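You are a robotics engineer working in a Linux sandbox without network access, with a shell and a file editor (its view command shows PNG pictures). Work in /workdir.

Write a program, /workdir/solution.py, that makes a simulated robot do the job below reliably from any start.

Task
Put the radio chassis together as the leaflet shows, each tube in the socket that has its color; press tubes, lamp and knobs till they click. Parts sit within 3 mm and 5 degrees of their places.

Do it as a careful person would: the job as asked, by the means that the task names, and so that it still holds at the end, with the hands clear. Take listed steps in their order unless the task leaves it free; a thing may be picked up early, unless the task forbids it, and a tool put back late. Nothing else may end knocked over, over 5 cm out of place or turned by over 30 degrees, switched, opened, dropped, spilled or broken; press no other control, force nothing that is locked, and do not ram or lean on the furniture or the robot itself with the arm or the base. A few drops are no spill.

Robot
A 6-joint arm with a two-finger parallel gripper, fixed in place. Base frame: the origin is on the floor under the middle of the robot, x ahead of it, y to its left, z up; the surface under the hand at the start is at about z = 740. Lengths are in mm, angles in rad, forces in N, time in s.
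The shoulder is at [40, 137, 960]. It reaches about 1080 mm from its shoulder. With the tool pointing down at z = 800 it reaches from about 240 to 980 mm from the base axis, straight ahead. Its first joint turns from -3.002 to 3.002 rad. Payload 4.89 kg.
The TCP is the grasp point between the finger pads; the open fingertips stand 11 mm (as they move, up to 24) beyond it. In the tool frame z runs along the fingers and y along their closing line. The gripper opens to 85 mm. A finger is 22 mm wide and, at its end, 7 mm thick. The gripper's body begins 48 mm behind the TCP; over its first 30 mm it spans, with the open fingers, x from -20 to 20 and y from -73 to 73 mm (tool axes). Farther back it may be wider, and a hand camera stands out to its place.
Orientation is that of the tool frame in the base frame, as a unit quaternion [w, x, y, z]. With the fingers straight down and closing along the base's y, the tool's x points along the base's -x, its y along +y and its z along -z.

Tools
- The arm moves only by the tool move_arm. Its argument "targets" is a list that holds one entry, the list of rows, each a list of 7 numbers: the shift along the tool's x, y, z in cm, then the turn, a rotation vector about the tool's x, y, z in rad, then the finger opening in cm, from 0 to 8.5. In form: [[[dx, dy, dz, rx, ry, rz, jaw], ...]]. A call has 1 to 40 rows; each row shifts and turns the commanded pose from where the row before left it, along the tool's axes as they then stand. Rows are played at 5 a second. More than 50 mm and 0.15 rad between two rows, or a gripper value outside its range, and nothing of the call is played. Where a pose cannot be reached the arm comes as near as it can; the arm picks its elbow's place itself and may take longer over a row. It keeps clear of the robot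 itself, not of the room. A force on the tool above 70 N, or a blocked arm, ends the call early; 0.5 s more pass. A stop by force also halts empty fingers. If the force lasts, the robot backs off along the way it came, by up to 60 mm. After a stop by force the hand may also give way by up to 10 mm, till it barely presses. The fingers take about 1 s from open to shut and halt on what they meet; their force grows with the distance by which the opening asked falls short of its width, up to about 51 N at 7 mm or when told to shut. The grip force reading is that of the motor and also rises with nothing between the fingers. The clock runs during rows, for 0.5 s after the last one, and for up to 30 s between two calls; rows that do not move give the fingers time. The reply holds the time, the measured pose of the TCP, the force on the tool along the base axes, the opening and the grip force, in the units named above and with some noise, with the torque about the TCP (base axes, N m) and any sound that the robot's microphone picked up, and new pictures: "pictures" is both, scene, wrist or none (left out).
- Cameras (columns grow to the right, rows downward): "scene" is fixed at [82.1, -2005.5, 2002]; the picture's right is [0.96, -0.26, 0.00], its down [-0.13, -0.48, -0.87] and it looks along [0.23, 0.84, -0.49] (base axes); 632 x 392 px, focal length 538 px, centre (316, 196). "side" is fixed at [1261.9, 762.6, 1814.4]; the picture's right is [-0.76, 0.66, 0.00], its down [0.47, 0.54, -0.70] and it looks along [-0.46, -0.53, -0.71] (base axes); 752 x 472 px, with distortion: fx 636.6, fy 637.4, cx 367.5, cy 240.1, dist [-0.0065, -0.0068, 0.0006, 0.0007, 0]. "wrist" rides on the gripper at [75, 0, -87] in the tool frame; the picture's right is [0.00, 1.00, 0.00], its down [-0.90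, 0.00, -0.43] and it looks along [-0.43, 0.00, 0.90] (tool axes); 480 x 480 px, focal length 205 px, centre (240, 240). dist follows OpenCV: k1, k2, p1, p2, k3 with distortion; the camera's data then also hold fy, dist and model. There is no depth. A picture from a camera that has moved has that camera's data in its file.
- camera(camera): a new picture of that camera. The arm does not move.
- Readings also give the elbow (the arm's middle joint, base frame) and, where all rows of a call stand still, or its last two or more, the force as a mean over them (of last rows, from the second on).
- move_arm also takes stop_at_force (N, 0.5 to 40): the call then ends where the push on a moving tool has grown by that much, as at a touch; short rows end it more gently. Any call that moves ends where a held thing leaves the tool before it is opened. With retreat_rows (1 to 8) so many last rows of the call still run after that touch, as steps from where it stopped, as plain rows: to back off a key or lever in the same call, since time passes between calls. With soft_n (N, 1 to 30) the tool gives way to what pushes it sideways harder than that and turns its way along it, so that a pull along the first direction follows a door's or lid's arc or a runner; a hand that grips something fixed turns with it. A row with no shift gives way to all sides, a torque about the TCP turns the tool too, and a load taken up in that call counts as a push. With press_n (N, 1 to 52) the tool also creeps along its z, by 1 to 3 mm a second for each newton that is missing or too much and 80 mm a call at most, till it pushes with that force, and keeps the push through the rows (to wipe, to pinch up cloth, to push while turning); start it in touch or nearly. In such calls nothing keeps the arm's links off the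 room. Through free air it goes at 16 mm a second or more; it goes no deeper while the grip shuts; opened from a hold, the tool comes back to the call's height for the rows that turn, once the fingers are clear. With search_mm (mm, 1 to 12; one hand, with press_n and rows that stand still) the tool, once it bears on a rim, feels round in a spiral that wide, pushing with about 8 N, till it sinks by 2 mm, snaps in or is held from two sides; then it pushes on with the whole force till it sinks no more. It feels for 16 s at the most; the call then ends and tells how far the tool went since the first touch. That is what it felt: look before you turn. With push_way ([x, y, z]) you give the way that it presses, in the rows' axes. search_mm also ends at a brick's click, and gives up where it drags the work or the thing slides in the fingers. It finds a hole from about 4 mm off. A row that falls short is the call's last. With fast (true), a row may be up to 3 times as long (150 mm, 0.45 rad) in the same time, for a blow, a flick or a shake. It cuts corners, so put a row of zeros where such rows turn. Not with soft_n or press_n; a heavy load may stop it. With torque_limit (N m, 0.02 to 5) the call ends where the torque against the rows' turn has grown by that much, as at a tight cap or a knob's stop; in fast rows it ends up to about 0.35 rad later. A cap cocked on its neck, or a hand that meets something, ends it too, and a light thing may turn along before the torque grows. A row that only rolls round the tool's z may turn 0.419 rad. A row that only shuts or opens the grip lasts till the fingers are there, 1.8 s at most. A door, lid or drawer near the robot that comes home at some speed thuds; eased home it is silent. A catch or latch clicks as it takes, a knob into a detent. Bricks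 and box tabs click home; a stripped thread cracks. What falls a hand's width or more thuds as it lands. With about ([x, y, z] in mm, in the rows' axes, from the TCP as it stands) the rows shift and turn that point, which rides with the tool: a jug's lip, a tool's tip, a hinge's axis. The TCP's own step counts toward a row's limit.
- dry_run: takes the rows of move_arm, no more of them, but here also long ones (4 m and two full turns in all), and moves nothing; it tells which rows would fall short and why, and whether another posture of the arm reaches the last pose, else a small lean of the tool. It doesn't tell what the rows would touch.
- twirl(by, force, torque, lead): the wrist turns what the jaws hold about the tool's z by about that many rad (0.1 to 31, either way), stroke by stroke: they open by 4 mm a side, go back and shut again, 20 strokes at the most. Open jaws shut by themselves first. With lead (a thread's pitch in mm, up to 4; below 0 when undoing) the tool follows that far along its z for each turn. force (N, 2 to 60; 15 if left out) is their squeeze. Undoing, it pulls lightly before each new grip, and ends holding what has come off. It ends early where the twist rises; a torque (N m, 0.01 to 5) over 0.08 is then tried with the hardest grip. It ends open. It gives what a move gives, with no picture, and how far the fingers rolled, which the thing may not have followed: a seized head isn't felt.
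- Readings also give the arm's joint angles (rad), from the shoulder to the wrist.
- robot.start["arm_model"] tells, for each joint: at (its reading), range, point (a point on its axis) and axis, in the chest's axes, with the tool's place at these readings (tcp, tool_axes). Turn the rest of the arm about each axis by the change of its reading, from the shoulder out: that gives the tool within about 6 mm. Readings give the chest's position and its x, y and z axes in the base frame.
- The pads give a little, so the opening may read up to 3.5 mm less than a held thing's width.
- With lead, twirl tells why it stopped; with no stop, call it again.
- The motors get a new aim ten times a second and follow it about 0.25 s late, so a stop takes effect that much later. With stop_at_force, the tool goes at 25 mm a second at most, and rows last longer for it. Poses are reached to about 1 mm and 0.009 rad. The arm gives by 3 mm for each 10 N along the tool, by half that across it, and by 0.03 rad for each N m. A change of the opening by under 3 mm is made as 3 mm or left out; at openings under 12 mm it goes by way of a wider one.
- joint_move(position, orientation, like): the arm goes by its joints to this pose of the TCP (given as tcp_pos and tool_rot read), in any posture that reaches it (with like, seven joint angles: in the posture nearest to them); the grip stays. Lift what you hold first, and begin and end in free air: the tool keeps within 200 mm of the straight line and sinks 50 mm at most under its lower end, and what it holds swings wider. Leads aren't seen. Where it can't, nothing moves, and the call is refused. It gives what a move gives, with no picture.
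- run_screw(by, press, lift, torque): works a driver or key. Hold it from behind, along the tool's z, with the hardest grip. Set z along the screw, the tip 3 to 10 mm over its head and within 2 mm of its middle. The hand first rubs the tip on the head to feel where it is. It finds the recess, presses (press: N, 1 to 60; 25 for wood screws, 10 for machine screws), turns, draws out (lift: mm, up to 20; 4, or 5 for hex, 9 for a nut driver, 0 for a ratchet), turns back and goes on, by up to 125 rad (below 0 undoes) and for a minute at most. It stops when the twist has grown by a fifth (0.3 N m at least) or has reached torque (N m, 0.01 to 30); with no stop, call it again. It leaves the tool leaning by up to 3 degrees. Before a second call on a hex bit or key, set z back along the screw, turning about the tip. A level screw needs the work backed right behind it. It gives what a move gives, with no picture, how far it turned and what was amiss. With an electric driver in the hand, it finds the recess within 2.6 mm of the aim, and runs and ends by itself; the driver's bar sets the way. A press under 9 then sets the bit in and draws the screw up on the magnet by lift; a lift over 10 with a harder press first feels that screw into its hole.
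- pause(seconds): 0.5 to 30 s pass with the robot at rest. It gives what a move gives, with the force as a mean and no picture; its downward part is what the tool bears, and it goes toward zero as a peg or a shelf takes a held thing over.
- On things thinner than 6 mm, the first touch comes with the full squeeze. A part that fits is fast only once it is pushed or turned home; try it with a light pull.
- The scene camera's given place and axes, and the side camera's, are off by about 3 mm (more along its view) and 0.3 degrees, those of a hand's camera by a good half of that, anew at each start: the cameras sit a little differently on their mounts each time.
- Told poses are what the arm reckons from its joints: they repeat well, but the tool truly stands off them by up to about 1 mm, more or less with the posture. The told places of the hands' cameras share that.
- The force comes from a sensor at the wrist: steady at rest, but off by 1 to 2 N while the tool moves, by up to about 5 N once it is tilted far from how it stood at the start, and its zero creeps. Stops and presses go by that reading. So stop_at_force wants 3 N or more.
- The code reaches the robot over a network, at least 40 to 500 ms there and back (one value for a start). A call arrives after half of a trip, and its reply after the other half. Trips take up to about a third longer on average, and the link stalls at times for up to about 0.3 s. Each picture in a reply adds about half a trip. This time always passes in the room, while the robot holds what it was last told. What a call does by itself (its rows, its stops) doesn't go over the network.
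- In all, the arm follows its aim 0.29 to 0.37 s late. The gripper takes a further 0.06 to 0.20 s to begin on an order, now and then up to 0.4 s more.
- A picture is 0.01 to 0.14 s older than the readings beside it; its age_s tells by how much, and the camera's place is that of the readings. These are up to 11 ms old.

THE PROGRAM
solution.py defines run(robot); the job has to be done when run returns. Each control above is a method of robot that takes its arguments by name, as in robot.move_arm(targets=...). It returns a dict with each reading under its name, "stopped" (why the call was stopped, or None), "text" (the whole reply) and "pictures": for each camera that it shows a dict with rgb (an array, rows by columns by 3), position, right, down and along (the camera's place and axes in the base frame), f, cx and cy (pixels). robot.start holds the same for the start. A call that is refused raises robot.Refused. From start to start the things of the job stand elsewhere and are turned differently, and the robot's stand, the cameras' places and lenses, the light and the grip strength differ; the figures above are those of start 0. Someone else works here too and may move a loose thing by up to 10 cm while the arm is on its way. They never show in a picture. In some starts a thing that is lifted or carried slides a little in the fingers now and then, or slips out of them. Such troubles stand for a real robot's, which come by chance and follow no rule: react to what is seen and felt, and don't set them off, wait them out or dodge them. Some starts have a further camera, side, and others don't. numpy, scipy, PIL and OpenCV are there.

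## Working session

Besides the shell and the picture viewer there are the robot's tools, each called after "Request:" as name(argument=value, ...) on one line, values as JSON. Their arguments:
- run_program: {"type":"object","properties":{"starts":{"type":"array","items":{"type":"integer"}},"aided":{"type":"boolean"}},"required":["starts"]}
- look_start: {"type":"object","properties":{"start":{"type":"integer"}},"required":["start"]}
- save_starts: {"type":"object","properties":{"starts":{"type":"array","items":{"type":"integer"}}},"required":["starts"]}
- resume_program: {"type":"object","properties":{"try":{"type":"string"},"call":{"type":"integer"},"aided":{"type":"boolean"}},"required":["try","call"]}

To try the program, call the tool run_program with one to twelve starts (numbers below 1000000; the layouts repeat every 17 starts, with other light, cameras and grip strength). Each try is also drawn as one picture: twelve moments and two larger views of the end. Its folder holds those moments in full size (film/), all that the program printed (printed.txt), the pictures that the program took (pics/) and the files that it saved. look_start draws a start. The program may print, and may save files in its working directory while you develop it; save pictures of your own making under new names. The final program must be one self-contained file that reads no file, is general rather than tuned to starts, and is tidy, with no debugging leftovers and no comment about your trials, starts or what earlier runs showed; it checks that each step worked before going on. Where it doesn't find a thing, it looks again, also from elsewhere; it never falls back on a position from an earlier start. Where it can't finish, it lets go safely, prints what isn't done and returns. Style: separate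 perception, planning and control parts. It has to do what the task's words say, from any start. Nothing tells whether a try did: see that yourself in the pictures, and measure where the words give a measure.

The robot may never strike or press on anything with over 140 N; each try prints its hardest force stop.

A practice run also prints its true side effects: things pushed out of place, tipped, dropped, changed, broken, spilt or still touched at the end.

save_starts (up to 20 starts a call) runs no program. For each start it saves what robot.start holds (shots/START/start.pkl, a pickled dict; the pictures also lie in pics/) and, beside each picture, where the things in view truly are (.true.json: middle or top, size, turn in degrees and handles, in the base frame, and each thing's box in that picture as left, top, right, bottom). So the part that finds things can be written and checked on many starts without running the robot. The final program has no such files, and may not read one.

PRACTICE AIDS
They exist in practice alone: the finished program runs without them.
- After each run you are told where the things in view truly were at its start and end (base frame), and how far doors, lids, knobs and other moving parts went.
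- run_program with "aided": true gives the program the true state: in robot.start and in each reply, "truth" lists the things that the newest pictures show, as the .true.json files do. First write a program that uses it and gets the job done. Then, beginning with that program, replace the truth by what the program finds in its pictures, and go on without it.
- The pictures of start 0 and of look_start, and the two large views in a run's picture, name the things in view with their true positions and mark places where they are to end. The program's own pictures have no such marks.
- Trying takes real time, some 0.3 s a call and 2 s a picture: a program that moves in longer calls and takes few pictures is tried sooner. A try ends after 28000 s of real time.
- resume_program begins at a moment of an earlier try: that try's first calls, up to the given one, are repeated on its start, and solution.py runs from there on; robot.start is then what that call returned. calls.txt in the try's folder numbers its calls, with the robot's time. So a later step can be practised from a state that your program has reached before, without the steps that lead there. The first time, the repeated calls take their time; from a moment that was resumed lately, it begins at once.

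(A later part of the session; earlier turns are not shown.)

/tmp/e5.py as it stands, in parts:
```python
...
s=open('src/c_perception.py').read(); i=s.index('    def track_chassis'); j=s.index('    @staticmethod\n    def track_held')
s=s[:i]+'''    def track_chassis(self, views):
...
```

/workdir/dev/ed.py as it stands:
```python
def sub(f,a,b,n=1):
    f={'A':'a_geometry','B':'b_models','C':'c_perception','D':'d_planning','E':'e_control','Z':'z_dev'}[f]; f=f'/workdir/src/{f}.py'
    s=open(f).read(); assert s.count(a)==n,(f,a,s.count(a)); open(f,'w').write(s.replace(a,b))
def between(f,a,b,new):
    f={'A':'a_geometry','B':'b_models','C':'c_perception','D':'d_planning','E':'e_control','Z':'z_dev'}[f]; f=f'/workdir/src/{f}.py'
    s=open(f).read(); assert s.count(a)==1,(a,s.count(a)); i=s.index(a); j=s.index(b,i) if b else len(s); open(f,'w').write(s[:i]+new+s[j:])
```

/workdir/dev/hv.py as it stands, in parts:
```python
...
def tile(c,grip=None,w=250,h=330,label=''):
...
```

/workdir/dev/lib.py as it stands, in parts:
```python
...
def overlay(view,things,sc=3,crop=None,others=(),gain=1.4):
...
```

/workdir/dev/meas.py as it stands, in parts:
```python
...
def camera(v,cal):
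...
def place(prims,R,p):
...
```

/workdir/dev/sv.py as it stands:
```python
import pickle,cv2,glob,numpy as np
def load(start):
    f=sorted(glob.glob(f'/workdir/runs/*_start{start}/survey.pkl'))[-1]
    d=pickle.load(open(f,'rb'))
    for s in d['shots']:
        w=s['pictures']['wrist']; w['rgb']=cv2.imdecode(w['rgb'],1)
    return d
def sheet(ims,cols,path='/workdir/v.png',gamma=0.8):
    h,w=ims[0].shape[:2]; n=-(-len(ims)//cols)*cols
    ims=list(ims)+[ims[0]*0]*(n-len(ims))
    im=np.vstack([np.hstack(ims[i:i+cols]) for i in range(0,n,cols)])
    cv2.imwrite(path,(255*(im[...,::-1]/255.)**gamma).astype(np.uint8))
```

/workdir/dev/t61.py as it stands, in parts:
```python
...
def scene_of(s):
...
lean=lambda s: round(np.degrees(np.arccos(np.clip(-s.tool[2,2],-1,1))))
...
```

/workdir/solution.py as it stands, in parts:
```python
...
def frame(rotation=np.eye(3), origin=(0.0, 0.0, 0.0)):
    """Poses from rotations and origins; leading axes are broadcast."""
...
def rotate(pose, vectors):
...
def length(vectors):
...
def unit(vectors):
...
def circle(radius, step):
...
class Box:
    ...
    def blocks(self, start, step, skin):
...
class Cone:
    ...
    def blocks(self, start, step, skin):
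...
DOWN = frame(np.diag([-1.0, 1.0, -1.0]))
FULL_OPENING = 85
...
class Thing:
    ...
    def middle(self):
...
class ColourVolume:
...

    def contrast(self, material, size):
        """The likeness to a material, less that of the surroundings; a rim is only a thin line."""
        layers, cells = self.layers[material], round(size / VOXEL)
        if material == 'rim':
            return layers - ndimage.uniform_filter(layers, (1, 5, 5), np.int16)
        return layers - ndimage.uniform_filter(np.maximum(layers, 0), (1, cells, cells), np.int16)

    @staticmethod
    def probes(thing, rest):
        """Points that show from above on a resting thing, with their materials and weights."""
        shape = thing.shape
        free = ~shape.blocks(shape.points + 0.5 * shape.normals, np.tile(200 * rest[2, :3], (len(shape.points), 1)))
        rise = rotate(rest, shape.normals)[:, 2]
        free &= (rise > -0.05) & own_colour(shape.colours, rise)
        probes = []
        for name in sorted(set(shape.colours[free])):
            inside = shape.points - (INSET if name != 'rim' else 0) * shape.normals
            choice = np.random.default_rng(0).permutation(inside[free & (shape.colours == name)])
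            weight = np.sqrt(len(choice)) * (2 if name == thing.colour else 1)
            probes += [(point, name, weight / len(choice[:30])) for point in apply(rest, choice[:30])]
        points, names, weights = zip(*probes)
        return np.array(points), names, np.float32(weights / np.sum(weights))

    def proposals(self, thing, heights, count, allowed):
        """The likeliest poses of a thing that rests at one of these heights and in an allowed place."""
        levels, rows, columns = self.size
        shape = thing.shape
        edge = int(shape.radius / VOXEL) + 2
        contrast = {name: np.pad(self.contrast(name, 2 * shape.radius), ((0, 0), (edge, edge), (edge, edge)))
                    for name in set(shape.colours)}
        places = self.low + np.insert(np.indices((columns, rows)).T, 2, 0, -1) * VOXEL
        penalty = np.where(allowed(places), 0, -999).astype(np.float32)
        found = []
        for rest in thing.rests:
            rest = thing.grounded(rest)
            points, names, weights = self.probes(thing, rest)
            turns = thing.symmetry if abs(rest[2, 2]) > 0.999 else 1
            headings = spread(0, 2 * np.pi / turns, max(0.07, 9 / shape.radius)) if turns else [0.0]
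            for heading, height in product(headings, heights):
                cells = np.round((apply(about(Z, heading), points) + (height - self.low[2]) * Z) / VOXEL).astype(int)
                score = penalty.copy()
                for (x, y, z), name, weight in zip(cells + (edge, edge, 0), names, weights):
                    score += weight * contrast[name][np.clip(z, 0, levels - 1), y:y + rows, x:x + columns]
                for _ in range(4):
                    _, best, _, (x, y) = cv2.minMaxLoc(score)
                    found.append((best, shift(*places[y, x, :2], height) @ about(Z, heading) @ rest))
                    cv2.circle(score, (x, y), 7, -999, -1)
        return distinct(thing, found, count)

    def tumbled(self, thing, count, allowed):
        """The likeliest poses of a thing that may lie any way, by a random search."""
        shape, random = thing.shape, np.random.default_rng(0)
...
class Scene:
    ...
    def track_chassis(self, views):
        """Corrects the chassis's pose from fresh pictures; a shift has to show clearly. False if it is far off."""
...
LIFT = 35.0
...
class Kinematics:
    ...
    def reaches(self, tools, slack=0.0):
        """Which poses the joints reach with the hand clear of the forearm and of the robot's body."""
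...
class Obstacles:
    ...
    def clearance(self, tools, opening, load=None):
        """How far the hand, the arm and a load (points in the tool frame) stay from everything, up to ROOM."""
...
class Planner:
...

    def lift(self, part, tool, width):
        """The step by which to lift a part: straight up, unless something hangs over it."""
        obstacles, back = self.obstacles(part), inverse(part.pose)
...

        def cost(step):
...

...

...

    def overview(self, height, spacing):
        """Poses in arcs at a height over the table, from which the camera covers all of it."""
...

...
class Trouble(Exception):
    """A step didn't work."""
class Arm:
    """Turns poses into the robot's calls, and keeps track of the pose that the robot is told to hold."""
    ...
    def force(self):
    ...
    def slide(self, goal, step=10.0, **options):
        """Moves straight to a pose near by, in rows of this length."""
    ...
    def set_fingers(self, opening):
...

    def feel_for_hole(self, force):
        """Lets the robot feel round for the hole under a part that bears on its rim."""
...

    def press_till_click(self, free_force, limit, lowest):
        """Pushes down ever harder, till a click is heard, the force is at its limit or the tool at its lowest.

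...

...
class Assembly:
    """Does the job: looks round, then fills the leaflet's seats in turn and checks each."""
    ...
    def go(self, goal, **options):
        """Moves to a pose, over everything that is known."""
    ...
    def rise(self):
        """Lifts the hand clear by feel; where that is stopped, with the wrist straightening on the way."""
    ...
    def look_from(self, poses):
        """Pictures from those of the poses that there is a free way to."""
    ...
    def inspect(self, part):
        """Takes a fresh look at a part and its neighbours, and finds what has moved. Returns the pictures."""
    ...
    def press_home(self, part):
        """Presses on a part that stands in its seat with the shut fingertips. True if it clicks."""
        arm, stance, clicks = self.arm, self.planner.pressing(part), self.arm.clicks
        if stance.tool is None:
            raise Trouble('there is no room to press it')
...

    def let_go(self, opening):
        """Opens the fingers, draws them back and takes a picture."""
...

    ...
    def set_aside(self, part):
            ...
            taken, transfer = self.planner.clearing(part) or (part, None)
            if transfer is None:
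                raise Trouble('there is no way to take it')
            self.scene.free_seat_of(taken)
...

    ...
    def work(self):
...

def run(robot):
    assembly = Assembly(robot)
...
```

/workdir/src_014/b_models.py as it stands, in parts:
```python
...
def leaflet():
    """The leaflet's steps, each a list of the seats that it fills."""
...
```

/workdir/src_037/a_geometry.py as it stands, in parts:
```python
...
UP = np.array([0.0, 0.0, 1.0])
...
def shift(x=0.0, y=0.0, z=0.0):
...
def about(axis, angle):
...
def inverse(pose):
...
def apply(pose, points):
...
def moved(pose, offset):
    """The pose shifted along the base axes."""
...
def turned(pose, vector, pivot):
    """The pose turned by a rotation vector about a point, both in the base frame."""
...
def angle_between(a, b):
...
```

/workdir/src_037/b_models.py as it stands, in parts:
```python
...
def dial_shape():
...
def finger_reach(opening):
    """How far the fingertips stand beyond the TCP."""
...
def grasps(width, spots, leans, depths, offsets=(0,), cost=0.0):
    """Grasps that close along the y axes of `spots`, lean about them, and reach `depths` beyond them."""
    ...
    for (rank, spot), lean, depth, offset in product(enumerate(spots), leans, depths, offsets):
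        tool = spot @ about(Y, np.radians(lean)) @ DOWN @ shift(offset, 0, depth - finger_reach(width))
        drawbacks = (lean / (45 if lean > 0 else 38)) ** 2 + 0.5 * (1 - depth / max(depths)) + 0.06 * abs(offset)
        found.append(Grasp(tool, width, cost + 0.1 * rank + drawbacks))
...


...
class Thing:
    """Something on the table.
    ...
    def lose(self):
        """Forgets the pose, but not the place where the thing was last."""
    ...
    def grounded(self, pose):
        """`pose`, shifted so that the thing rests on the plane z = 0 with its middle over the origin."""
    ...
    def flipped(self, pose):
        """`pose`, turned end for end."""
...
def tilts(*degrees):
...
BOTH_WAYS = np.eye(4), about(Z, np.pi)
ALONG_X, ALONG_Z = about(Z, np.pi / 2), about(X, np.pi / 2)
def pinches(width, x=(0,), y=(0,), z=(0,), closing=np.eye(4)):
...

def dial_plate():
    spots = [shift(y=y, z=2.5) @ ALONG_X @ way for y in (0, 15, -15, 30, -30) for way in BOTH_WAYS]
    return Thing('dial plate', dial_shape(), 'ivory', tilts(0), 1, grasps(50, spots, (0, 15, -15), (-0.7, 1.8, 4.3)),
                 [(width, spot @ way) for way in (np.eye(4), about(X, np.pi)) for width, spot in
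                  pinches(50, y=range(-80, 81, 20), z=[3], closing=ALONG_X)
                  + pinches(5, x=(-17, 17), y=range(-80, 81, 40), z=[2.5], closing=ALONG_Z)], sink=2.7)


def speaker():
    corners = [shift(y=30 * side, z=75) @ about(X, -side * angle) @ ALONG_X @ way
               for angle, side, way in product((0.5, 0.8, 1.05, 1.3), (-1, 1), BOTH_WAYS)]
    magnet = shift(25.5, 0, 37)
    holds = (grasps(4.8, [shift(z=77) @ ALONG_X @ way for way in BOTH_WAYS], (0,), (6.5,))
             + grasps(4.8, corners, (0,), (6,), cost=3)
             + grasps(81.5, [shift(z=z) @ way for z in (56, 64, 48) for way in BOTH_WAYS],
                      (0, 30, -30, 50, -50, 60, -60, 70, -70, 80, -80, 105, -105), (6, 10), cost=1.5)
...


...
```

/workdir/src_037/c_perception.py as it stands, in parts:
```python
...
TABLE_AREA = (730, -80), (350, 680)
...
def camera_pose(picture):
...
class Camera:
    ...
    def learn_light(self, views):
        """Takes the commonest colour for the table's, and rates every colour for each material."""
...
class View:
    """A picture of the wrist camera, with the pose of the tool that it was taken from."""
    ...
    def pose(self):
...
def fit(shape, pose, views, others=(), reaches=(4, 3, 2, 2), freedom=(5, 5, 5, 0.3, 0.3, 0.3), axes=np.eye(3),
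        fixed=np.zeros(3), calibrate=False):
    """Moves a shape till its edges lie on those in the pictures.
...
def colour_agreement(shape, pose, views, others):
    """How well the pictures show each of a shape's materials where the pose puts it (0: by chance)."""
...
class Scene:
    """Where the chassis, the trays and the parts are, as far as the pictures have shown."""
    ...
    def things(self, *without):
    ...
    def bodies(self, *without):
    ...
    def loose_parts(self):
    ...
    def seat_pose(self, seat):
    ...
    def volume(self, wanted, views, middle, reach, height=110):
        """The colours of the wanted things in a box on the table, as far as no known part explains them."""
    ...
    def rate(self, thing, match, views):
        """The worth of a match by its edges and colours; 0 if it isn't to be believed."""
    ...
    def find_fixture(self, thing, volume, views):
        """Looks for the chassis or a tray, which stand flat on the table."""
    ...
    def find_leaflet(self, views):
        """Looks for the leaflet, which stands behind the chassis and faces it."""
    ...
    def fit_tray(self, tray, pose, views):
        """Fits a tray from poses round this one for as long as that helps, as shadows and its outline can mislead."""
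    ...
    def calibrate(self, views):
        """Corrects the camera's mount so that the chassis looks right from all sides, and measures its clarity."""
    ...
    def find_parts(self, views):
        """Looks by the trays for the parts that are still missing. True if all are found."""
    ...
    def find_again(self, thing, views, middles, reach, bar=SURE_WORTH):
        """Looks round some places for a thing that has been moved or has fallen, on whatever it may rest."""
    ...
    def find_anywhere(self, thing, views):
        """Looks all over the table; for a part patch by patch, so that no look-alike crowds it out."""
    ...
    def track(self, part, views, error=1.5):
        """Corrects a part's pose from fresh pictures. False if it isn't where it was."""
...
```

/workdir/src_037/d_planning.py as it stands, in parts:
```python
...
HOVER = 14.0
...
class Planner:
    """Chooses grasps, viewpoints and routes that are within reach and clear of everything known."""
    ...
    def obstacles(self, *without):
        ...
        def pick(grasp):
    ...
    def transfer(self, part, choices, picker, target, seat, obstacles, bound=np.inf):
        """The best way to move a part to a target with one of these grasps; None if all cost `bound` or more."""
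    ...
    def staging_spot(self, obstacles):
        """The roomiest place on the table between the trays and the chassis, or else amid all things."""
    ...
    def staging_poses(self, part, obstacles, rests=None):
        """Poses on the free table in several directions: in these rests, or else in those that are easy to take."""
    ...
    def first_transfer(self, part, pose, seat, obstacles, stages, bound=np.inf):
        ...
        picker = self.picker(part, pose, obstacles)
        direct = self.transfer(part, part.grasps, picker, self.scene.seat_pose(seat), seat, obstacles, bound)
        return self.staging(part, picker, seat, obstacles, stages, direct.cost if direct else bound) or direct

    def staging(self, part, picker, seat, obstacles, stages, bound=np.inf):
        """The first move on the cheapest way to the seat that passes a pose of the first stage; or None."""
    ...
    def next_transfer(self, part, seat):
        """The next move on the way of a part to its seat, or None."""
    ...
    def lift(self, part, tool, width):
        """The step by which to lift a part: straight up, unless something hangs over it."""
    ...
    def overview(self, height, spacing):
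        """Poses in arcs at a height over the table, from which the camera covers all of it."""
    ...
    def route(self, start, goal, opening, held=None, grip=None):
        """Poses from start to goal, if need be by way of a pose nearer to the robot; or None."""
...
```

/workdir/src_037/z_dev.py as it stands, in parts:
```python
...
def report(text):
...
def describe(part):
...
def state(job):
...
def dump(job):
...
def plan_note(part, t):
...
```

```bash
cd /workdir && cat dev/lib.py | head -60; cat dev/t61.py; cat src/a_geometry.py | sed -n 48,300p
```

```text
import glob,sys,pickle,time
sys.path.insert(0,'/workdir/dev')
for f in sorted(glob.glob('/workdir/src/[a-z]_*.py')): exec(compile(open(f).read(),f,'exec'))
from sv import load,sheet
np.set_printoptions(suppress=True,linewidth=170,precision=2)
STARTS=[102,103,104,122]+list(range(106,119))
def views_of(s):
    d=load(s); st=dict(d['start']); 
    w=dict(d['shots'][0]['pictures']['wrist']); T=frame(np.transpose(st['arm_model']['tool_axes']),st['tcp_pos'])@frame([[0,-0.9025,-0.4307],[1,0,0],[0,-0.4307,0.9025]],[75,0,-87.4])
    w.update(right=T[:3,0],down=T[:3,1],along=T[:3,2],position=T[:3,3]); st['pictures']={'wrist':w}
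    cam=Camera(st); return d,cam,[View(r,cam) for r in d['shots']]
def overlay(view,things,sc=3,crop=None,others=(),gain=1.4):
    im=cv2.resize(np.clip(view.rgb*float(gain),0,255).astype(np.uint8),None,fx=sc,fy=sc,interpolation=cv2.INTER_CUBIC)
    for i,(sh,T) in enumerate(things):
        P,_=visible_outline(sh,T,view,list(things[:i])+list(things[i+1:])+list(others))
        for u,v in (view.project(apply(T,P))+.5)*sc-.5: cv2.circle(im,(int(round(u)),int(round(v))),1 if sc>3 else 0,(0,255,255),-1)
    if crop is not None:
        im=cv2.copyMakeBorder(im,*[300*sc]*4,cv2.BORDER_CONSTANT); l,t,r,b=[int((c+300)*sc) for c in crop]; im=im[t:b,l:r]
    return im
def closeups(views,things,c,n=4,half=55,px=260,others=()):
    vs=sorted([v for v in views if v.sees(c[None],[])[0] and v.frames(v.project(c),25)],key=lambda v:length(v.pose[:3,3]-c))[:n]; out=[]
    for v in vs:
        u=v.project(c); h=int(min(200,half*205/apply(inverse(v.pose),c)[2])); u=u.astype(int)
        out.append(cv2.resize(overlay(v,things,4,(u[0]-h,u[1]-h,u[0]+h,u[1]+h),others),(px,px),interpolation=cv2.INTER_AREA))
    return out+[np.zeros((px,px,3),np.uint8)]*(n-len(out))
"""plans the whole job on stored scenes; t61.py half [rests]"""
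from rv import *
S={**pickle.load(open('scenes0.pkl','rb')),**pickle.load(open('scenes1.pkl','rb'))}
R=Run('014_start309'); START=R.start
def scene_of(s):
    st,mount,floor,poses=S[s]; sc=Scene(START); sc.floor=floor; st=load(s)['start']
    for x,p in zip((sc.chassis,*sc.trays,*sc.parts),poses): x.pose=p
    return sc,Planner(sc,st)
lean=lambda s: round(np.degrees(np.arccos(np.clip(-s.tool[2,2],-1,1))))
def bring(sc,pl,p,seat):
    out=[]
    for _ in range(5):
        t=pl.next_transfer(p,seat)
        if t is None: return out+['NONE']
        grip=inverse(p.pose)@t.pick.tool; up=moved(t.pick.tool,pl.lift(p,t.pick.tool,t.width)); hover=moved(t.place.tool,((seat.depth if t.seat else 0)+HOVER)*UP)
        bearing=np.arctan2(*(p.middle-pl.kinematics.base)[1::-1]); vp=pl.viewpoint(p.middle,bearing+.7,.45,200)
        bad='' if vp is not None and pl.route(vp,backed_off(t.pick.tool),t.pick.opening) is not None else ' NOWAY-TO'
        bad+='' if pl.route(up,hover,t.width,p,grip) is not None else ' NOWAY-CARRY'
        out.append(f'{lean(t.pick)}>{lean(t.place)}/{t.cost:.1f}{bad}'); p.pose=t.place.tool@inverse(grip)
        if t.seat:
            seat.part=p
            if seat.clicks and pl.pressing(p).tool is None: out.append('NOPRESS')
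            if pl.route(backed_off(t.place.tool),pl.overview(225,150)[3],t.place.opening) is None: out.append('NOWAY-BACK')
            return out
    return out+['LOOP']
if __name__=='__main__':
  for s in sorted(S)[int(sys.argv[1])::2]:
    sc,pl=scene_of(s); t0=time.time(); line=[]
    for seats in sc.steps:
        for seat in sorted(seats,key=lambda x:-x.place[0]):
            ps=[p for p in sc.loose_parts() if p.name==seat.name and p.pose is not None]
            if not ps: line.append(seat.name+' missing'); continue
            p=min(ps,key=lambda p:-p.pose[2,2]); out=bring(sc,pl,p,seat)
            if len(out)>1 or 'NO' in out[0] or float(out[0].split('/')[1])>3.5: line.append(f"{seat.name}: {' '.join(out)}")
            if seat.part is None: seat.part=p; p.pose=sc.seat_pose(seat)
    print(s,'L%d'%(s%17),'x%.0f'%sc.chassis.pose[0,3],'%.0fs'%(time.time()-t0),' | '.join(line),flush=True)
    rotation = pose[..., :3, :3]
    return Rotation.from_matrix(rotation.reshape(-1, 3, 3)).as_rotvec().reshape(rotation.shape[:-1])


def inverse(pose):
    back = np.swapaxes(pose[..., :3, :3], -1, -2)
    return frame(back, -(back @ pose[..., :3, 3:])[..., 0])


def rotate(pose, vectors):
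    return vectors @ np.swapaxes(pose[..., :3, :3], -1, -2)


def apply(pose, points):
    points = np.asarray(points, float)
    return rotate(pose, points) + (pose[..., :3, 3] if points.ndim == 1 else pose[..., None, :3, 3])


def moved(pose, offset):
    """The pose shifted along the base axes."""
    return frame(origin=offset) @ pose


def turned(pose, vector, pivot):
    """The pose turned by a rotation vector about a point, both in the base frame."""
    return frame(origin=pivot) @ turn(vector) @ frame(origin=-np.asarray(pivot)) @ pose


def length(vectors):
    return np.linalg.norm(vectors, axis=-1)


def unit(vectors):
    return vectors / np.maximum(length(vectors), 1e-9)[..., None]


def dot(a, b):
    return (a * b).sum(-1)


def angle_between(a, b):
    return np.arctan2(length(np.cross(a, b)), dot(a, b))


def alike(pose, others, distance, angle):
    """Which of the other poses lie within this distance and angle of a pose."""
    between = inverse(pose) @ others
    return (length(between[..., :3, 3]) < distance) & (length(rotation_vector(between)) < angle)


def spread(low, high, step):
    """The middles of equal pieces of an interval, about a step long."""
    count = max(1, round((high - low) / step))
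    return low + (np.arange(count) + 0.5) * (high - low) / count


def circle(radius, step):
    angles = spread(0, 2 * np.pi, min(step / max(radius, 1e-6), np.pi / 5))
    return np.stack([np.cos(angles), np.sin(angles), 0 * angles], 1)


def slab(start, step, low, high):
    """The range of t within 0..1 for which start + t * step lies between low and high on all axes."""
    step = np.where(np.abs(step) < 1e-9, 1e-9, step)
    first, second = (low - start) / step, (high - start) / step
    return (np.maximum(np.minimum(first, second).max(-1), 0.0),
            np.minimum(np.maximum(first, second).min(-1), 1.0))


class Box:
    """A box along the axes of its frame; `cavity` is a box that is cut out of it."""

    def __init__(self, low, high, colour, cavity=None, at=np.eye(4)):
        self.low, self.high = np.minimum(low, high).astype(float), np.maximum(low, high).astype(float)
        self.colour, self.cavity, self.at, self.back = colour, cavity, at, inverse(at)

    def holds(self, points, margin=0.0):
        return np.all((points > self.low - margin) & (points < self.high + margin), -1)

    def blocks(self, start, step, skin):
        enter, leave = slab(start, step, self.low + skin, self.high - skin)
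        hit = enter < leave
        if self.cavity:
            hit &= ~(self.cavity.holds(start + enter[:, None] * step, skin)
                     & self.cavity.holds(start + leave[:, None] * step, skin))
        return hit

    def hollowed(self, sample, step, sign):
        """Samples of this box less its cavity, together with those of the cavity's walls."""
        points, vectors = sample(self, step)
        if not self.cavity:
            return points, vectors
        walls = Box(np.maximum(self.low, self.cavity.low), np.minimum(self.high, self.cavity.high), None)
        inner, inner_vectors = sample(walls, step)
        keep, inner_keep = ~self.cavity.holds(points, -0.01), ~self.cavity.holds(inner, -0.01)
        return (np.vstack([points[keep], inner[inner_keep]]),
                np.vstack([vectors[keep], sign * inner_vectors[inner_keep]]))

    def lattice(self, step, fixed):
        """Points spread over the box, with the coordinates in `fixed` set to the values given."""
        ranges = [[fixed[k]] if k in fixed else spread(self.low[k], self.high[k], step) for k in range(3)]
        return np.stack(np.meshgrid(*ranges), -1).reshape(-1, 3)

    def plain_faces(self, step):
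        faces = [(self.lattice(step, {k: side[k]}), sign * np.eye(3)[k])
                 for k in range(3) for sign, side in ((-1, self.low), (1, self.high))]
        return np.vstack([p for p, _ in faces]), np.vstack([0 * p + n for p, n in faces])

    def plain_edges(self, step):
        steps = np.clip((self.high - self.low) / 3, 1.5, step)
        lines = [(self.lattice(steps[k], {(k + 1) % 3: a[(k + 1) % 3], (k + 2) % 3: b[(k + 2) % 3]}), np.eye(3)[k])
                 for k in range(3) for a, b in product((self.low, self.high), repeat=2)]
        return np.vstack([p for p, _ in lines]), np.vstack([0 * p + t for p, t in lines])

    def faces(self, step):
        return self.hollowed(Box.plain_faces, step, -1)

    def edges(self, step):
        return self.hollowed(Box.plain_edges, step, 1)

    def sections(self, step):
        return np.zeros((0, 8))

    def creases(self, step):
        return np.zeros((0, 4, 3))


class Cone:
    """A cone stump round the z axis of its frame.

    `rims` tells which of its ends show as edges; `next_slope` is that of a cone that carries on
    smoothly from its upper end.
    """

    def __init__(self, heights, radii, colour, bore=0.0, at=np.eye(4), rims=(True, True), next_slope=None):
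        self.heights, self.radii = np.array(heights, float), np.array(radii, float) * np.ones(2)
        self.colour, self.bore, self.at, self.back, self.rims = colour, bore, at, inverse(at), rims
        self.next_slope = next_slope
        self.slope = (self.radii[1] - self.radii[0]) / (self.heights[1] - self.heights[0])

    def radius(self, z):
        return self.radii[0] + self.slope * (z - self.heights[0])

    def blocks(self, start, step, skin):
        enter, leave = slab(start[:, 2:], step[:, 2:], self.heights[0] + skin / 4, self.heights[1] - skin / 4)
        radius, growth = self.radius(start[:, 2]) - skin, self.slope * step[:, 2]
        start, step = start[:, :2], step[:, :2]
        curvature = np.maximum(dot(step, step) - growth ** 2, 1e-9)
        nearest = np.clip((radius * growth - dot(start, step)) / curvature, enter, leave)
        t = np.stack([enter, nearest, leave])
        distance = length(start + t[..., None] * step)
        hit = (enter < leave) & np.any(distance < radius + t * growth, 0)
        return hit & (distance.max(0) > self.bore + skin) if self.bore else hit

    def faces(self, step):
        rings = [(z, self.radius(z), 1, -self.slope) for z in spread(*self.heights, step / np.hypot(1, self.slope))]
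        rings += [(z, self.bore, -1, 0) for z in spread(*self.heights, step) if self.bore]
        rings += [(z, r, 0, sign) for z, outer, sign in zip(self.heights, self.radii, (-1, 1))
                  for r in spread(self.bore, outer, step)]
        return (np.vstack([r * circle(r, step) + z * Z for z, r, _, _ in rings]),
                unit(np.vstack([out * circle(r, step) + up * Z for _, r, out, up in rings])))

    def edges(self, step):
        rings = [(z, r) for z, outer, shown in zip(self.heights, self.radii, self.rims) if shown
                 for r in (outer, self.bore) if r]
        none = [np.zeros((0, 3))]
        return (np.vstack(none + [r * circle(r, step) + z * Z for z, r in rings]),
                np.vstack(none + [np.cross(Z, circle(r, step)) for _, r in rings]))

    def sections(self, step):
        """Cuts across the axis as rows of middle, axis, radius and slope; they give the outline."""
        heights = spread(*self.heights, step) if np.ptp(self.heights) > 2.2 else []
        rows = [[*apply(self.at, z * Z), *self.at[:3, 2], self.radius(z), self.slope] for z in heights]
        return np.reshape(rows, (-1, 8))

    def creases(self, step):
        """Points, tangents and both normals along a smooth upper end, which shows only as an outline."""
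        if self.rims[1] or self.next_slope is None:
            return np.zeros((0, 4, 3))
        out = circle(self.radii[1], step)
        vectors = [rotate(self.at, v) for v in (np.cross(Z, out), out - self.slope * Z, out - self.next_slope * Z)]
        return np.stack([apply(self.at, self.radii[1] * out + self.heights[1] * Z), *vectors], 1)


def lathe(*profile):
    """Cones from a start (z, r) and further points (z, r, colour, whether an edge shows there)."""
    pairs = list(zip(profile, profile[1:]))
    slopes = [(b[1] - a[1]) / (b[0] - a[0]) for a, b in pairs[1:]] + [-1e6]
    return [Cone((a[0], b[0]), (a[1], b[1]), b[2], rims=(a is profile[0], b[3]), next_slope=slope)
            for (a, b), slope in zip(pairs, slopes)]


class Shape:
    """Solids that form one body, with points sampled on its faces and on its edges.

    `rounding` is the radius of the edges, for a body that is a plain box.
    """

    def __init__(self, solids, step=4.0, rounding=0.0):
        self.solids, self.rounding = solids, rounding
        points, normals, colours = self.sample(lambda solid: solid.faces(step))
        free = ~self.blocks(points + 0.1 * normals, 0.01 * normals, 0.0)
        self.points, self.normals, self.colours = points[free], normals[free], colours[free]
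        points, tangents, _ = self.sample(lambda solid: solid.edges(step))
        free = ~self.blocks(points, 0.01 * tangents, 0.3)
        self.edge_points, self.edge_tangents = points[free], tangents[free]
        self.sections = np.vstack([solid.sections(step) for solid in solids])
        self.creases = np.vstack([solid.creases(step) for solid in solids])
        self.cloud = np.vstack([self.points, self.edge_points])
        self.middle = (self.cloud.min(0) + self.cloud.max(0)) / 2
        self.radius = length(self.cloud - self.middle).max()

    def sample(self, method):
        samples = [(solid, *method(solid)) for solid in self.solids]
        return (np.vstack([apply(s.at, p) for s, p, _ in samples]),
                np.vstack([rotate(s.at, v) for s, _, v in samples]),
                np.concatenate([np.full(len(p), s.colour) for s, p, _ in samples]))

    def blocks(self, start, step, skin=0.2):
        """Which of the segments from start to start + step pass deeper than `skin` through the body."""
        hit = np.zeros(len(start), bool)
        for solid in self.solids:
            hit |= solid.blocks(apply(solid.back, start), rotate(solid.back, step), skin)
        return hit

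    def rounded_edges(self, eye):
        """The edge points, with those on the outline moved to where the rounding is grazed."""
        diagonal = unit(np.sign(self.edge_points - self.middle) * (1 - np.abs(self.edge_tangents)))
        grazed = unit(np.cross(self.edge_tangents, eye - self.edge_points))
        lean = dot(grazed, diagonal)[:, None]
        return self.edge_points + self.rounding * (np.abs(lean) > 0.7) * (np.sign(lean) * grazed - diagonal)

    def outline(self, eye):
        """Points and tangents of the edges and of the outline seen from `eye` (own frame)."""
        middle, axis, radius, slope = np.split(self.sections, [3, 6, 7], 1)
        along = dot(eye - middle, axis)[:, None]
        across = eye - middle - along * axis
        cosine = (radius + slope * along) / np.maximum(length(across), 1e-6)[:, None]
        seen = np.abs(cosine[:, 0]) < 1
        sine = np.sqrt(np.maximum(1 - cosine ** 2, 0))
        sides = [cosine * unit(across) + sign * sine * np.cross(axis, unit(across)) for sign in (-1, 1)]
        creases = self.creases[dot(self.creases[:, 2:], eye - self.creases[:, :1]).prod(1) < 0]
        points = [self.rounded_edges(eye), creases[:, 0]] + [(middle + radius * side)[seen] for side in sides]
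        tangents = [self.edge_tangents, creases[:, 1]] + [unit(axis + slope * side)[seen] for side in sides]
        return np.vstack(points), np.vstack(tangents)
```

```bash
cd /workdir/dev && cat > fin.py <<'EOF'
"""views of a final-build run, from its saved pictures"""
from lib import *
import lib, json
LOG=[]; lib.report=LOG.append
class Final:
    def __init__(s,name):
        s.dir=sorted(glob.glob(f'/workdir/runs/*{name}'))[-1]; n=s.dir.split('start')[-1]
        s.start=pickle.load(open(f'/workdir/shots/{n}/start.pkl','rb')); s.sc=Scene(s.start); s.cache={}
        s.ks=[int(f.split('/')[-1][:3]) for f in sorted(glob.glob(s.dir+'/pics/*wrist.png'))][1:]
        s.pl=Planner(s.sc,s.start)
    def view(s,k,width=85):
        if k not in s.cache:
            w=json.load(open(f'{s.dir}/pics/{k:03d}_wrist.json')); w['rgb']=cv2.imread(f'{s.dir}/pics/{k:03d}_wrist.png')[...,::-1].copy()
            tool=camera_pose(w)@inverse(s.sc.camera.told)
            s.cache[k]=View(dict(pictures={'wrist':w},tcp_pos=tool[:3,3],gripper_width=width),s.sc.camera)
        return s.cache[k]
    def survey(s):
        sc=s.sc; n=len(s.pl.overview(270,220)); vs=[s.view(k) for k in s.ks[:n+21]]
        sc.camera.learn_light(vs[:n]); sc.find_anywhere(sc.chassis,vs[:n]); sc.calibrate(vs[:n+7]); sc.find_leaflet(vs[:n+7])
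        vol=sc.volume(sc.trays,vs[:n+7],*TABLE_AREA,40)
        for t in sc.trays: sc.find_fixture(t,vol,vs[:n+7])
        sc.find_parts(vs)
        for t in sc.things(sc.chassis,*sc.parts): t.pose=sc.fit_tray(t,t.pose,vs).pose
    def part(s,name,i=0): return [p for p in s.sc.parts if name in p.name][i]
    def keep(s):
        sc=s.sc; pickle.dump((sc.camera.mount,sc.camera.clarity,sc.floor,sc.leaflet.pose,[x.pose for x in (sc.chassis,*sc.trays,*sc.parts)]),open(s.dir.split('/')[-1]+'.pkl','wb'))
    def load(s):
        sc=s.sc; sc.camera.learn_light([s.view(k) for k in s.ks[:9]])
        sc.camera.mount,sc.camera.clarity,sc.floor,sc.leaflet.pose,poses=pickle.load(open(s.dir.split('/')[-1]+'.pkl','rb'))
        for x,p in zip((sc.chassis,*sc.trays,*sc.parts),poses): x.pose=p
    def seat_steps(s,n):
        for seat in sum(s.sc.steps[:n],[]):
            p=[p for p in s.sc.loose_parts() if p.name==seat.name][0]; seat.part=p; p.pose=s.sc.seat_pose(seat)
EOF
cat > t90.py <<'EOF'
from fin import *
import os
F=Final('039_start5108'); sc=F.sc
if not os.path.exists('039_start5108.pkl'): F.survey(); F.keep()
F.load(); F.seat_steps(4)
d=F.part('dial'); print(describe(d), describe(sc.chassis), [describe(t) for t in sc.trays])
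vs=[F.view(k) for k in (369,370,372,373,374)]
LOG.clear(); t=time.time(); d.lose()
print(sc.find_again(d,vs,[np.array([780,-60,765.])],135+91), time.time()-t); print('\n'.join(LOG))
LOG.clear(); vs2=[F.view(k) for k in (375,376)]
print(sc.track(d,vs+vs2), describe(d), apply(inverse(sc.chassis.pose),d.middle))
p0=d.pose
for name,p in (('same',p0),('about y',d.flipped(p0)),('about x',d.flipped(p0)@about(Z,np.pi)),('about z',p0@about(Z,np.pi))):
    m=fit(d.shape,p,vs+vs2,sc.bodies(d)); print(name,round(m.support,2),m.count,round(colour_agreement(d.shape,m.pose,vs+vs2,sc.bodies(d)),2),round(sc.rate(d,m,vs+vs2),2),apply(m.pose,d.shape.middle))
cv2.imwrite('/workdir/v.png',np.hstack([overlay(v,sc.bodies(),2,(60,60,420,360)) for v in vs2])[...,::-1])
EOF
python t90.py
```

```text
[ 660.  -303.3  761.2] tilt 0.0 az -84 yaw 0.0 [847.2  -1.3 786.4] tilt 0.0 az -153 yaw -1.8 ['[655.8 286.5 747.6] tilt 0.0 az -26 yaw 0.1', '[ 659.9 -303.3  756.8] tilt 0.0 az -126 yaw 0.0']
True 6.13139009475708
  found dial plate 0.96 [710.8 -90.3 743.5] tilt 179.8 az -35 yaw -178.1
  track dial plate True 0.87 n805 foot [-0.  -0.  -0.2] deg [0.  0.4 0. ]
True [710.7 -90.3 743.3] tilt 179.7 az -20 yaw -178.1 [-133.77  -91.36    2.35]
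same 0.85 1126.0 0.89 0.94 [710.63 -90.31 743.29]
about y 0.51 1981.0 -0.15 0.0 [710.67 -90.31 743.47]
about x 0.55 1980.0 0.02 0.0 [710.62 -90.32 743.47]
about z 0.85 1126.0 0.84 0.93 [710.63 -90.31 743.29]
```

View /workdir/v.png

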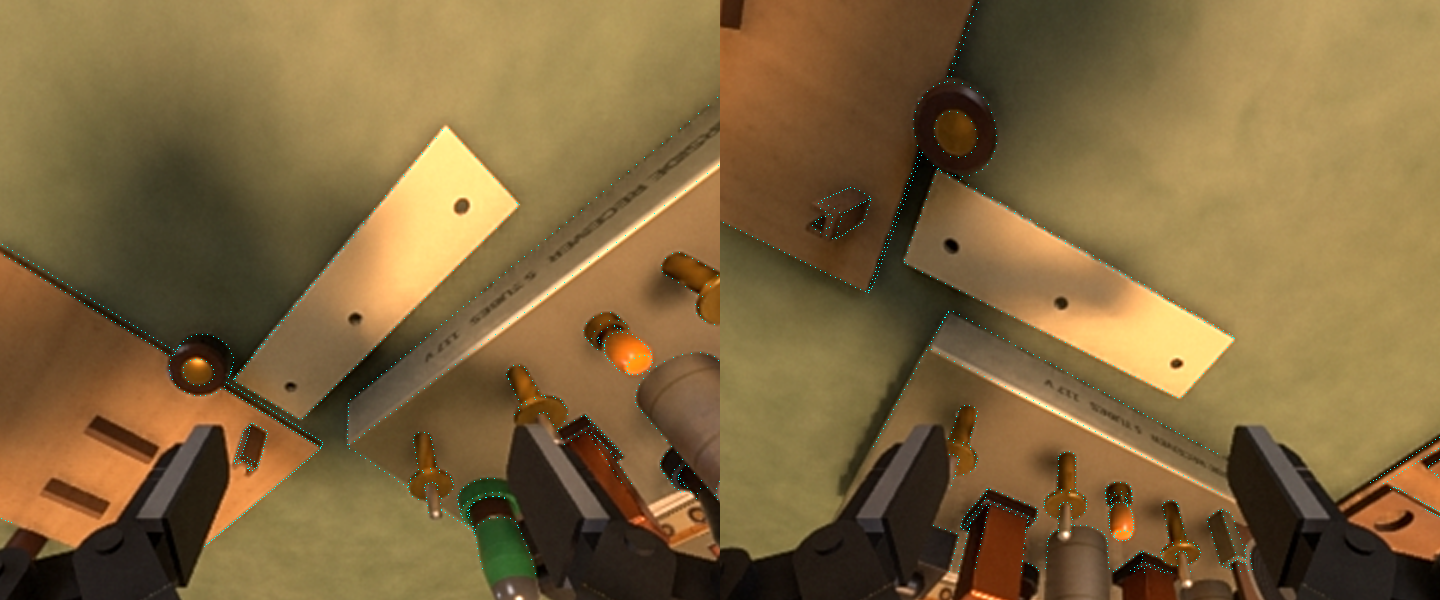

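```bash
cd /workdir/dev && cat > p1.py <<'EOF'
from ed import *
between('B','def dial_plate():','def speaker():','''def dial_plate():
    """Held steeply by an end, it can be swung through the vertical from lying face down."""
    over = about(X, np.pi)
    spots = [shift(y=y, z=2.5) @ ALONG_X @ way for y in (0, 15, -15, 30, -30) for way in BOTH_WAYS]
    ends = [way @ shift(y=76, z=2.5) @ ALONG_X @ over for way in BOTH_WAYS]
    holds = (grasps(50, spots, (0, 15, -15), (-0.7, 1.8, 4.3))
             + grasps(50, [spot @ over for spot in spots], (0,), (-0.7, 1.8))
             + grasps(50, ends, (40, 50), (0.3, 1.5), (11,)))
    return Thing('dial plate', dial_shape(), 'ivory', tilts(0, 180), 1, holds,
                 [(width, spot @ way) for way in (np.eye(4), over) for width, spot in
                  pinches(50, y=range(-80, 81, 20), z=[2.5], closing=ALONG_X)
                  + pinches(5, x=(-17, 17), y=range(-80, 81, 40), z=[2.5], closing=ALONG_Z)], sink=2.7)


''')
sub('B','shift(offset, 0, depth - finger_reach(width))\n        points','shift(offset, 0, depth - thing.sink - finger_reach(width))\n        points')
sub('D','''        direct = self.transfer(part, part.grasps, picker, self.scene.seat_pose(seat), seat, obstacles, bound)
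''','''        if part.sink and pose[2, 2] < -0.5:
            direct = self.turning_over(part, picker, obstacles, bound)
        else:
            direct = self.transfer(part, part.grasps, picker, self.scene.seat_pose(seat), seat, obstacles, bound)
''')
sub('D','''    def staging(self, part''','''    def turning_over(self, part, picker, obstacles, bound):
        """The best move that stands a plate on one end, leaning so as to come to rest face up; or None."""
        best, rests = None, self.staging_poses(part, obstacles, part.rests[:1])
        for slope in (0.8, 0.95, 1.1):
            for rest, end in [] if best else product(rests, (1, -1)):
                target = turned(rest, end * slope * rest[:3, 0], apply(rest, -end * part.shape.cloud[:, 1].max() * Y))
                bound = best.cost if best else bound
                best = self.transfer(part, part.grasps, picker, target, None, obstacles, bound) or best
        return best

    def staging(self, part''')
EOF
python p1.py && cat > t91.py <<'EOF'
"""face-down plate on the free table: plans in all stored layouts"""
from t61 import *
def at_dial(s):
    sc,pl=scene_of(s)
    for seat in sum(sc.steps[:4],[]):
        p=[p for p in sc.loose_parts() if p.name==seat.name][0]; seat.part=p; p.pose=sc.seat_pose(seat)
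    return sc,pl,sc.parts[0],sc.steps[4][0]
if __name__=='__main__':
  seen=set()
  for s in sorted(S):
    if s%17 in seen or (s%17)%2!=int(sys.argv[1]): continue
    seen.add(s%17)
    sc,pl,d,seat=at_dial(s); t0=time.time(); ob=pl.obstacles(d); spot=pl.staging_spot(ob); line=[]
    for h in (0,0.8,1.57,2.4):
        d.pose=moved(d.grounded(about(Z,h)@d.rests[1]),spot); out=[]
        for _ in range(3):
            t=pl.next_transfer(d,seat)
            if t is None: out.append('NONE'); break
            grip=inverse(d.pose)@t.pick.tool; up=moved(t.pick.tool,pl.lift(d,t.pick.tool,t.width))
            ok=pl.route(up,moved(t.place.tool,HOVER*UP),t.width,d,grip) is not None
            d.pose=t.place.tool@inverse(grip); tilt=np.degrees(angle_between(d.pose[:3,2],UP))
            out.append(f'{lean(t.pick)}>{lean(t.place)}/{t.cost:.1f} t{tilt:.0f}{"" if ok else " NOWAY"}')
            if tilt<90: break
        line.append(' '.join(out))
    print(s,'L%d'%(s%17),spot.round(),'room %.0f'%cKDTree(ob.points[:,:2]).query(spot[:2])[0],'%.0fs'%(time.time()-t0),' | '.join(line),flush=True)
EOF
(timeout 560 python t91.py 0 > o0.txt 2>&1 & timeout 560 python t91.py 1 > o1.txt 2>&1; wait); cat o0.txt o1.txt
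```

```text
102 L0 [609. -67. 741.] room 86 5s 50>76/2.2 t54 | 0>0/4.6 t180 50>76/2.3 t54 | 0>0/4.6 t180 50>76/2.3 t54 | 50>76/2.2 t54
104 L2 [ 587. -164.  739.] room 103 5s 50>76/2.2 t54 | 0>0/4.6 t180 50>76/2.3 t54 | 0>0/4.6 t180 50>76/2.3 t54 | 50>76/2.2 t54
106 L4 [ 659. -114.  740.] room 108 3s 50>76/2.2 t54 | 40>77/2.1 t63 | 0>0/4.6 t180 50>76/2.3 t54 | 50>76/2.2 t54
108 L6 [709. -66. 741.] room 98 3s 50>76/2.2 t54 | 50>76/2.3 t54 | 0>0/4.6 t180 50>76/2.2 t54 | 50>76/2.2 t54
110 L8 [658. -16. 741.] room 99 3s 50>76/2.2 t54 | 50>76/2.3 t54 | 0>0/4.6 t180 50>76/2.2 t54 | 50>76/2.2 t54
112 L10 [652. -67. 741.] room 81 3s 50>76/2.2 t54 | 40>77/2.0 t63 | 0>0/4.6 t180 50>76/2.2 t54 | 50>76/2.2 t54
114 L12 [659. -13. 740.] room 76 4s 50>76/2.2 t54 | 50>76/2.3 t54 | 0>0/4.6 t180 50>76/2.2 t54 | 50>76/2.2 t54
116 L14 [ 606. -148.  741.] room 102 5s 50>76/2.2 t54 | 0>0/4.6 t180 50>76/2.3 t54 | 0>0/4.6 t180 50>76/2.3 t54 | 50>76/2.2 t54
118 L16 [ 756. -112.  741.] room 106 2s 50>76/2.2 t54 | 50>76/2.3 t54 | 40>77/2.0 t63 | 50>76/2.2 t54
103 L1 [ 609. -165.  740.] room 90 5s 50>76/2.2 t54 | 0>0/4.6 t180 50>76/2.3 t54 | 0>0/4.6 t180 50>76/2.3 t54 | 50>76/2.2 t54
107 L5 [758. -62. 740.] room 100 3s 50>76/2.2 t54 | 50>76/2.3 t54 | 0>0/4.7 t180 50>76/2.2 t54 | 50>76/2.2 t54
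109 L7 [ 709. -112.  740.] room 101 3s 50>76/2.2 t54 | 50>76/2.3 t54 | 0>0/4.6 t180 50>76/2.2 t54 | 50>76/2.2 t54
111 L9 [759. -66. 740.] room 92 3s 50>76/2.2 t54 | 50>76/2.3 t54 | 0>0/4.7 t180 50>76/2.2 t54 | 50>76/2.2 t54
113 L11 [ 608. -212.  740.] room 100 5s 50>76/2.2 t54 | 0>0/4.6 t180 50>76/2.2 t54 | 0>0/4.6 t180 50>76/2.2 t54 | 50>76/2.2 t54
115 L13 [709.  86. 741.] room 93 4s 50>67/2.1 t63 | 50>67/2.1 t63 | 0>0/4.6 t180 50>67/2.1 t63 | 50>67/2.1 t63
117 L15 [610. -63. 741.] room 79 5s 50>76/2.2 t54 | 0>0/4.6 t180 50>76/2.3 t54 | 0>0/4.6 t180 50>76/2.3 t54 | 50>76/2.2 t54
122 L3 [ 608. -166.  740.] room 107 5s 50>76/2.2 t54 | 0>0/4.6 t180 50>76/2.3 t54 | 0>0/4.6 t180 50>76/2.3 t54 | 50>76/2.2 t54
```

```bash
cd /workdir/dev && cat > p2.py <<'EOF'
from ed import *
sub('D',"if part.sink and pose[2, 2] < -0.5:","if part.name == 'dial plate' and pose[2, 2] < -0.5:")
between('D','    def lift(self, part, tool, width):','    def overview(','''    @staticmethod
    def swept(part, step, obstacles):
        """How many of the obstacles' points a part would run into on a step."""
        back, reach = inverse(part.pose), part.shape.radius + length(step)
        points = apply(back, obstacles.points[length(obstacles.points - part.middle) < reach])
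        return part.shape.blocks(points, np.tile(rotate(back, -step), (len(points), 1)), 0.3).sum()

    def lift(self, part, tool, width):
        """The step by which to lift a part: straight up, unless something hangs over it."""
        obstacles = self.obstacles(part)

        def cost(step):
            cramped = obstacles.clearance(moved(tool, np.outer(np.linspace(0.15, 1, 7), step)), width).min() < 0.5
            return self.swept(part, step, obstacles) + 50 * cramped + 0.3 * length(step[:2])

        return min(LIFT * np.vstack([UP] + [UP + slant * circle(1, 1) for slant in (0.4, 0.9)]), key=cost)

    def pressing(self, part, top):
        """The stance in which the shut fingertips lie on this point of a part."""
        tools = [frame(origin=top - 8 * UP) @ about(Z, heading) @ about(Y, lean) @ DOWN @ shift(z=-8 - finger_reach(0))
                 for heading in np.arange(24) * np.pi / 12 for lean in (0, 0.15, 0.3, 0.45)]
        return self.stance(np.array(tools), 0, self.obstacles(part), HOVER, ((0, 0),))

    def dragging(self, part):
        """A pose of the shut fingertips on a plate, and a free step that draws it toward the free table; or None."""
        obstacles = self.obstacles(part)
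        tool = self.pressing(part, part.middle + part.shape.middle[2] * UP).tool
        way = (self.staging_spot(obstacles) - part.middle) * (1, 1, 0)
        for size, angle in product((70, 35), (0, 0.4, -0.4, 0.8, -0.8, 1.2, -1.2)) if tool is not None else ():
            step = rotate(about(Z, angle), min(length(way), size) * unit(way))
            path = moved(tool, np.outer(np.linspace(0, 1, 8), step))
            if (self.swept(part, step, obstacles) < 4 and obstacles.clearance(path, 0).min() > 1.2
                    and self.kinematics.reaches(path).all()):
                return tool, step
        return None

''')
sub('E',"""        arm, stance, clicks = self.arm, self.planner.pressing(part), self.arm.clicks
""","""        arm, clicks = self.arm, self.arm.clicks
        stance = self.planner.pressing(part, apply(part.pose, part.shape.cloud[:, 2].max() * Z))
""")
sub('E','''    def let_go(self, opening):''','''    def drag(self, part, tool, step):
        """Draws a flat part over the table with the shut fingertips."""
        arm = self.arm
        arm.set_fingers(0)
        self.go(moved(tool, 25 * UP))
        if arm.slide(moved(tool, -5 * UP), 1.5, stop_at_force=4):
            raise Trouble('the fingers did not meet it')
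        arm.push(moved(arm.aim, step), 6)
        part.pose = moved(part.pose, step)
        arm.slide(moved(arm.aim, LIFT * UP), 5)

    def let_go(self, opening):''')
between('E','    def feel_for_hole(self, force):','    def press_till_click','''    def push(self, goal, force, **options):
        """Slides to a pose while the robot keeps pushing down with this force."""
        self.slide(goal, 4, press_n=force, push_way=(-self.aim[2, :3]).tolist(), **options)
        self.aim = self.pose

    def feel_for_hole(self, force):
        """Lets the robot feel round for the hole under a part that bears on its rim."""
        self.push(self.aim, force, search_mm=4)

''')
sub('E','''            if transfer is None:
                if part.failures < 2''','''            if transfer is None and part.name == 'dial plate' and (pull := self.planner.dragging(part)):
                report(f'DRAG {describe(part)} {pull[1]}')  # dev
                self.drag(part, *pull)
                continue
            if transfer is None:
                if part.failures < 2''')
sub('E',"""        for _ in range(5):
            views = self.inspect(part)
            if seat not in""","""        for _ in range(6):
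            views = self.inspect(part)
            if seat not in""")
between('Z','def run(robot):','np.set_printoptions','''RESUME = None
def resumed(robot):
    import base64, types
    start, (mount, clarity, floor, leaflet, poses), steps = pickle.loads(base64.b64decode(RESUME))
    job = Assembly(types.SimpleNamespace(start=start)); job.arm = Arm(robot); s = job.scene
    s.camera.mount, s.camera.clarity, s.floor, s.leaflet.pose = mount, clarity, floor, leaflet
    for x, p in zip((s.chassis, *s.trays, *s.parts), poses): x.pose = p
    for seat in sum(s.steps[:steps], []):
        p = [p for p in s.loose_parts() if p.name == seat.name][0]; seat.part = p; p.pose = s.seat_pose(seat); p.clicked = seat.clicks
    def survey():
        job.arm.set_fingers(FULL_OPENING); job.rise()
        views = job.look_from(job.planner.overview(270, 220)); s.camera.learn_light(views); s.track_chassis(views)
    job.survey = survey
    return job, start
def run(robot):
    global LOGFILE
    LOGFILE = open('log.txt', 'w'); job, start = resumed(robot) if RESUME else (Assembly(robot), robot.start); t = time.process_time()
    try:
        job.work()
        if AGAIN: practise(job)
        print('not done:', [seat.name for seat in job.scene.seats if not seat.done])
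    finally:
        st = dict(start); st.pop('truth', None); st['pictures'] = {'wrist': {k: v for k, v in st['pictures']['wrist'].items() if k != 'rgb'}}
        pickle.dump(dict(shots=SHOTS, start=st, surveyed=getattr(job, 'surveyed', None), end=state(job)), open('views.pkl', 'wb'))
        print(f"calls {CALLS[0]} views {len(SHOTS)} t {job.arm.reply['t']:.0f} cpu {time.process_time() - t:.0f} mem {resource.getrusage(resource.RUSAGE_SELF).ru_maxrss // 1024}")
AGAIN = 0
''')
EOF
python p2.py && cat > res.py <<'EOF'
"""res.py run steps [extra line]: appends a stored scene to the dev solution.py"""
from fin import *
import os,base64
F=Final(sys.argv[1]); name=F.dir.split('/')[-1]+'.pkl'
if not os.path.exists(name): F.survey(); F.keep()
st=dict(F.start); st.pop('truth',None); st['pictures']={'wrist':{k:v for k,v in st['pictures']['wrist'].items() if k!='rgb'}}
blob=base64.b64encode(pickle.dumps((st,pickle.load(open(name,'rb')),int(sys.argv[2])))).decode()
open('/workdir/solution.py','a').write(f'RESUME = {blob!r}\n'+''.join(l+'\n' for l in sys.argv[3:]))
EOF
cd .. && python build.py 'dial plate' && cd dev && python res.py 039_start5108 4 && cat > t92.py <<'EOF'
from fin import *
F=Final('039_start5108'); sc=F.sc; pl=F.pl; F.load(); F.seat_steps(4); d=F.part('dial'); d.lose()
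vs=[F.view(k) for k in (369,370,372,373,374)]
sc.find_again(d,vs,[np.array([780,-60,765.])],135+91); print(describe(d)); t=time.time()
tr=pl.next_transfer(d,sc.steps[4][0]); print(time.time()-t); lib.report=print
if tr: plan_note(d,tr); print(apply(inverse(d.pose),tr.pick.tool[:3,3]),tr.pick.cost)
print(pl.dragging(d))
EOF
python t92.py
```

```text
2354 lines
[710.7 -90.3 743.2] tilt 179.4 az -172 yaw -178.1
5.784421443939209
(array([[ -0.97,   0.26,   0.  , 710.73],
       [  0.26,   0.97,   0.  , -90.34],
       [  0.  ,   0.  ,  -1.  , 770.16],
       [  0.  ,   0.  ,   0.  ,   1.  ]]), array([-39.1 ,  58.06,   0.  ]))
```

```bash
cd /workdir && tail -c 300 solution.py | cut -c1-120; grep -c "def dragging" solution.py; sed -n 316,324p runs/039_start5108/calls.txt
```

```text
0+Gf//////7z+TlftsSVSHQAAAAAAAAAAAAAAAAAAAAAAAAAAAAAAAAAAAAAAAAPA/lHSUYmghaCRLAIWUaCaHlFKUKEsBSwRLBIaUaHqJQ4CiPiblg7vvP2
1
316 1210.4 s move_arm
317 1213.0 s move_arm
318 1216.3 s move_arm
319 1221.0 s move_arm
320 1226.4 s move_arm
321 1231.7 s move_arm
322 1236.7 s move_arm
323 1248.7 s move_arm
324 1254.4 s move_arm
```

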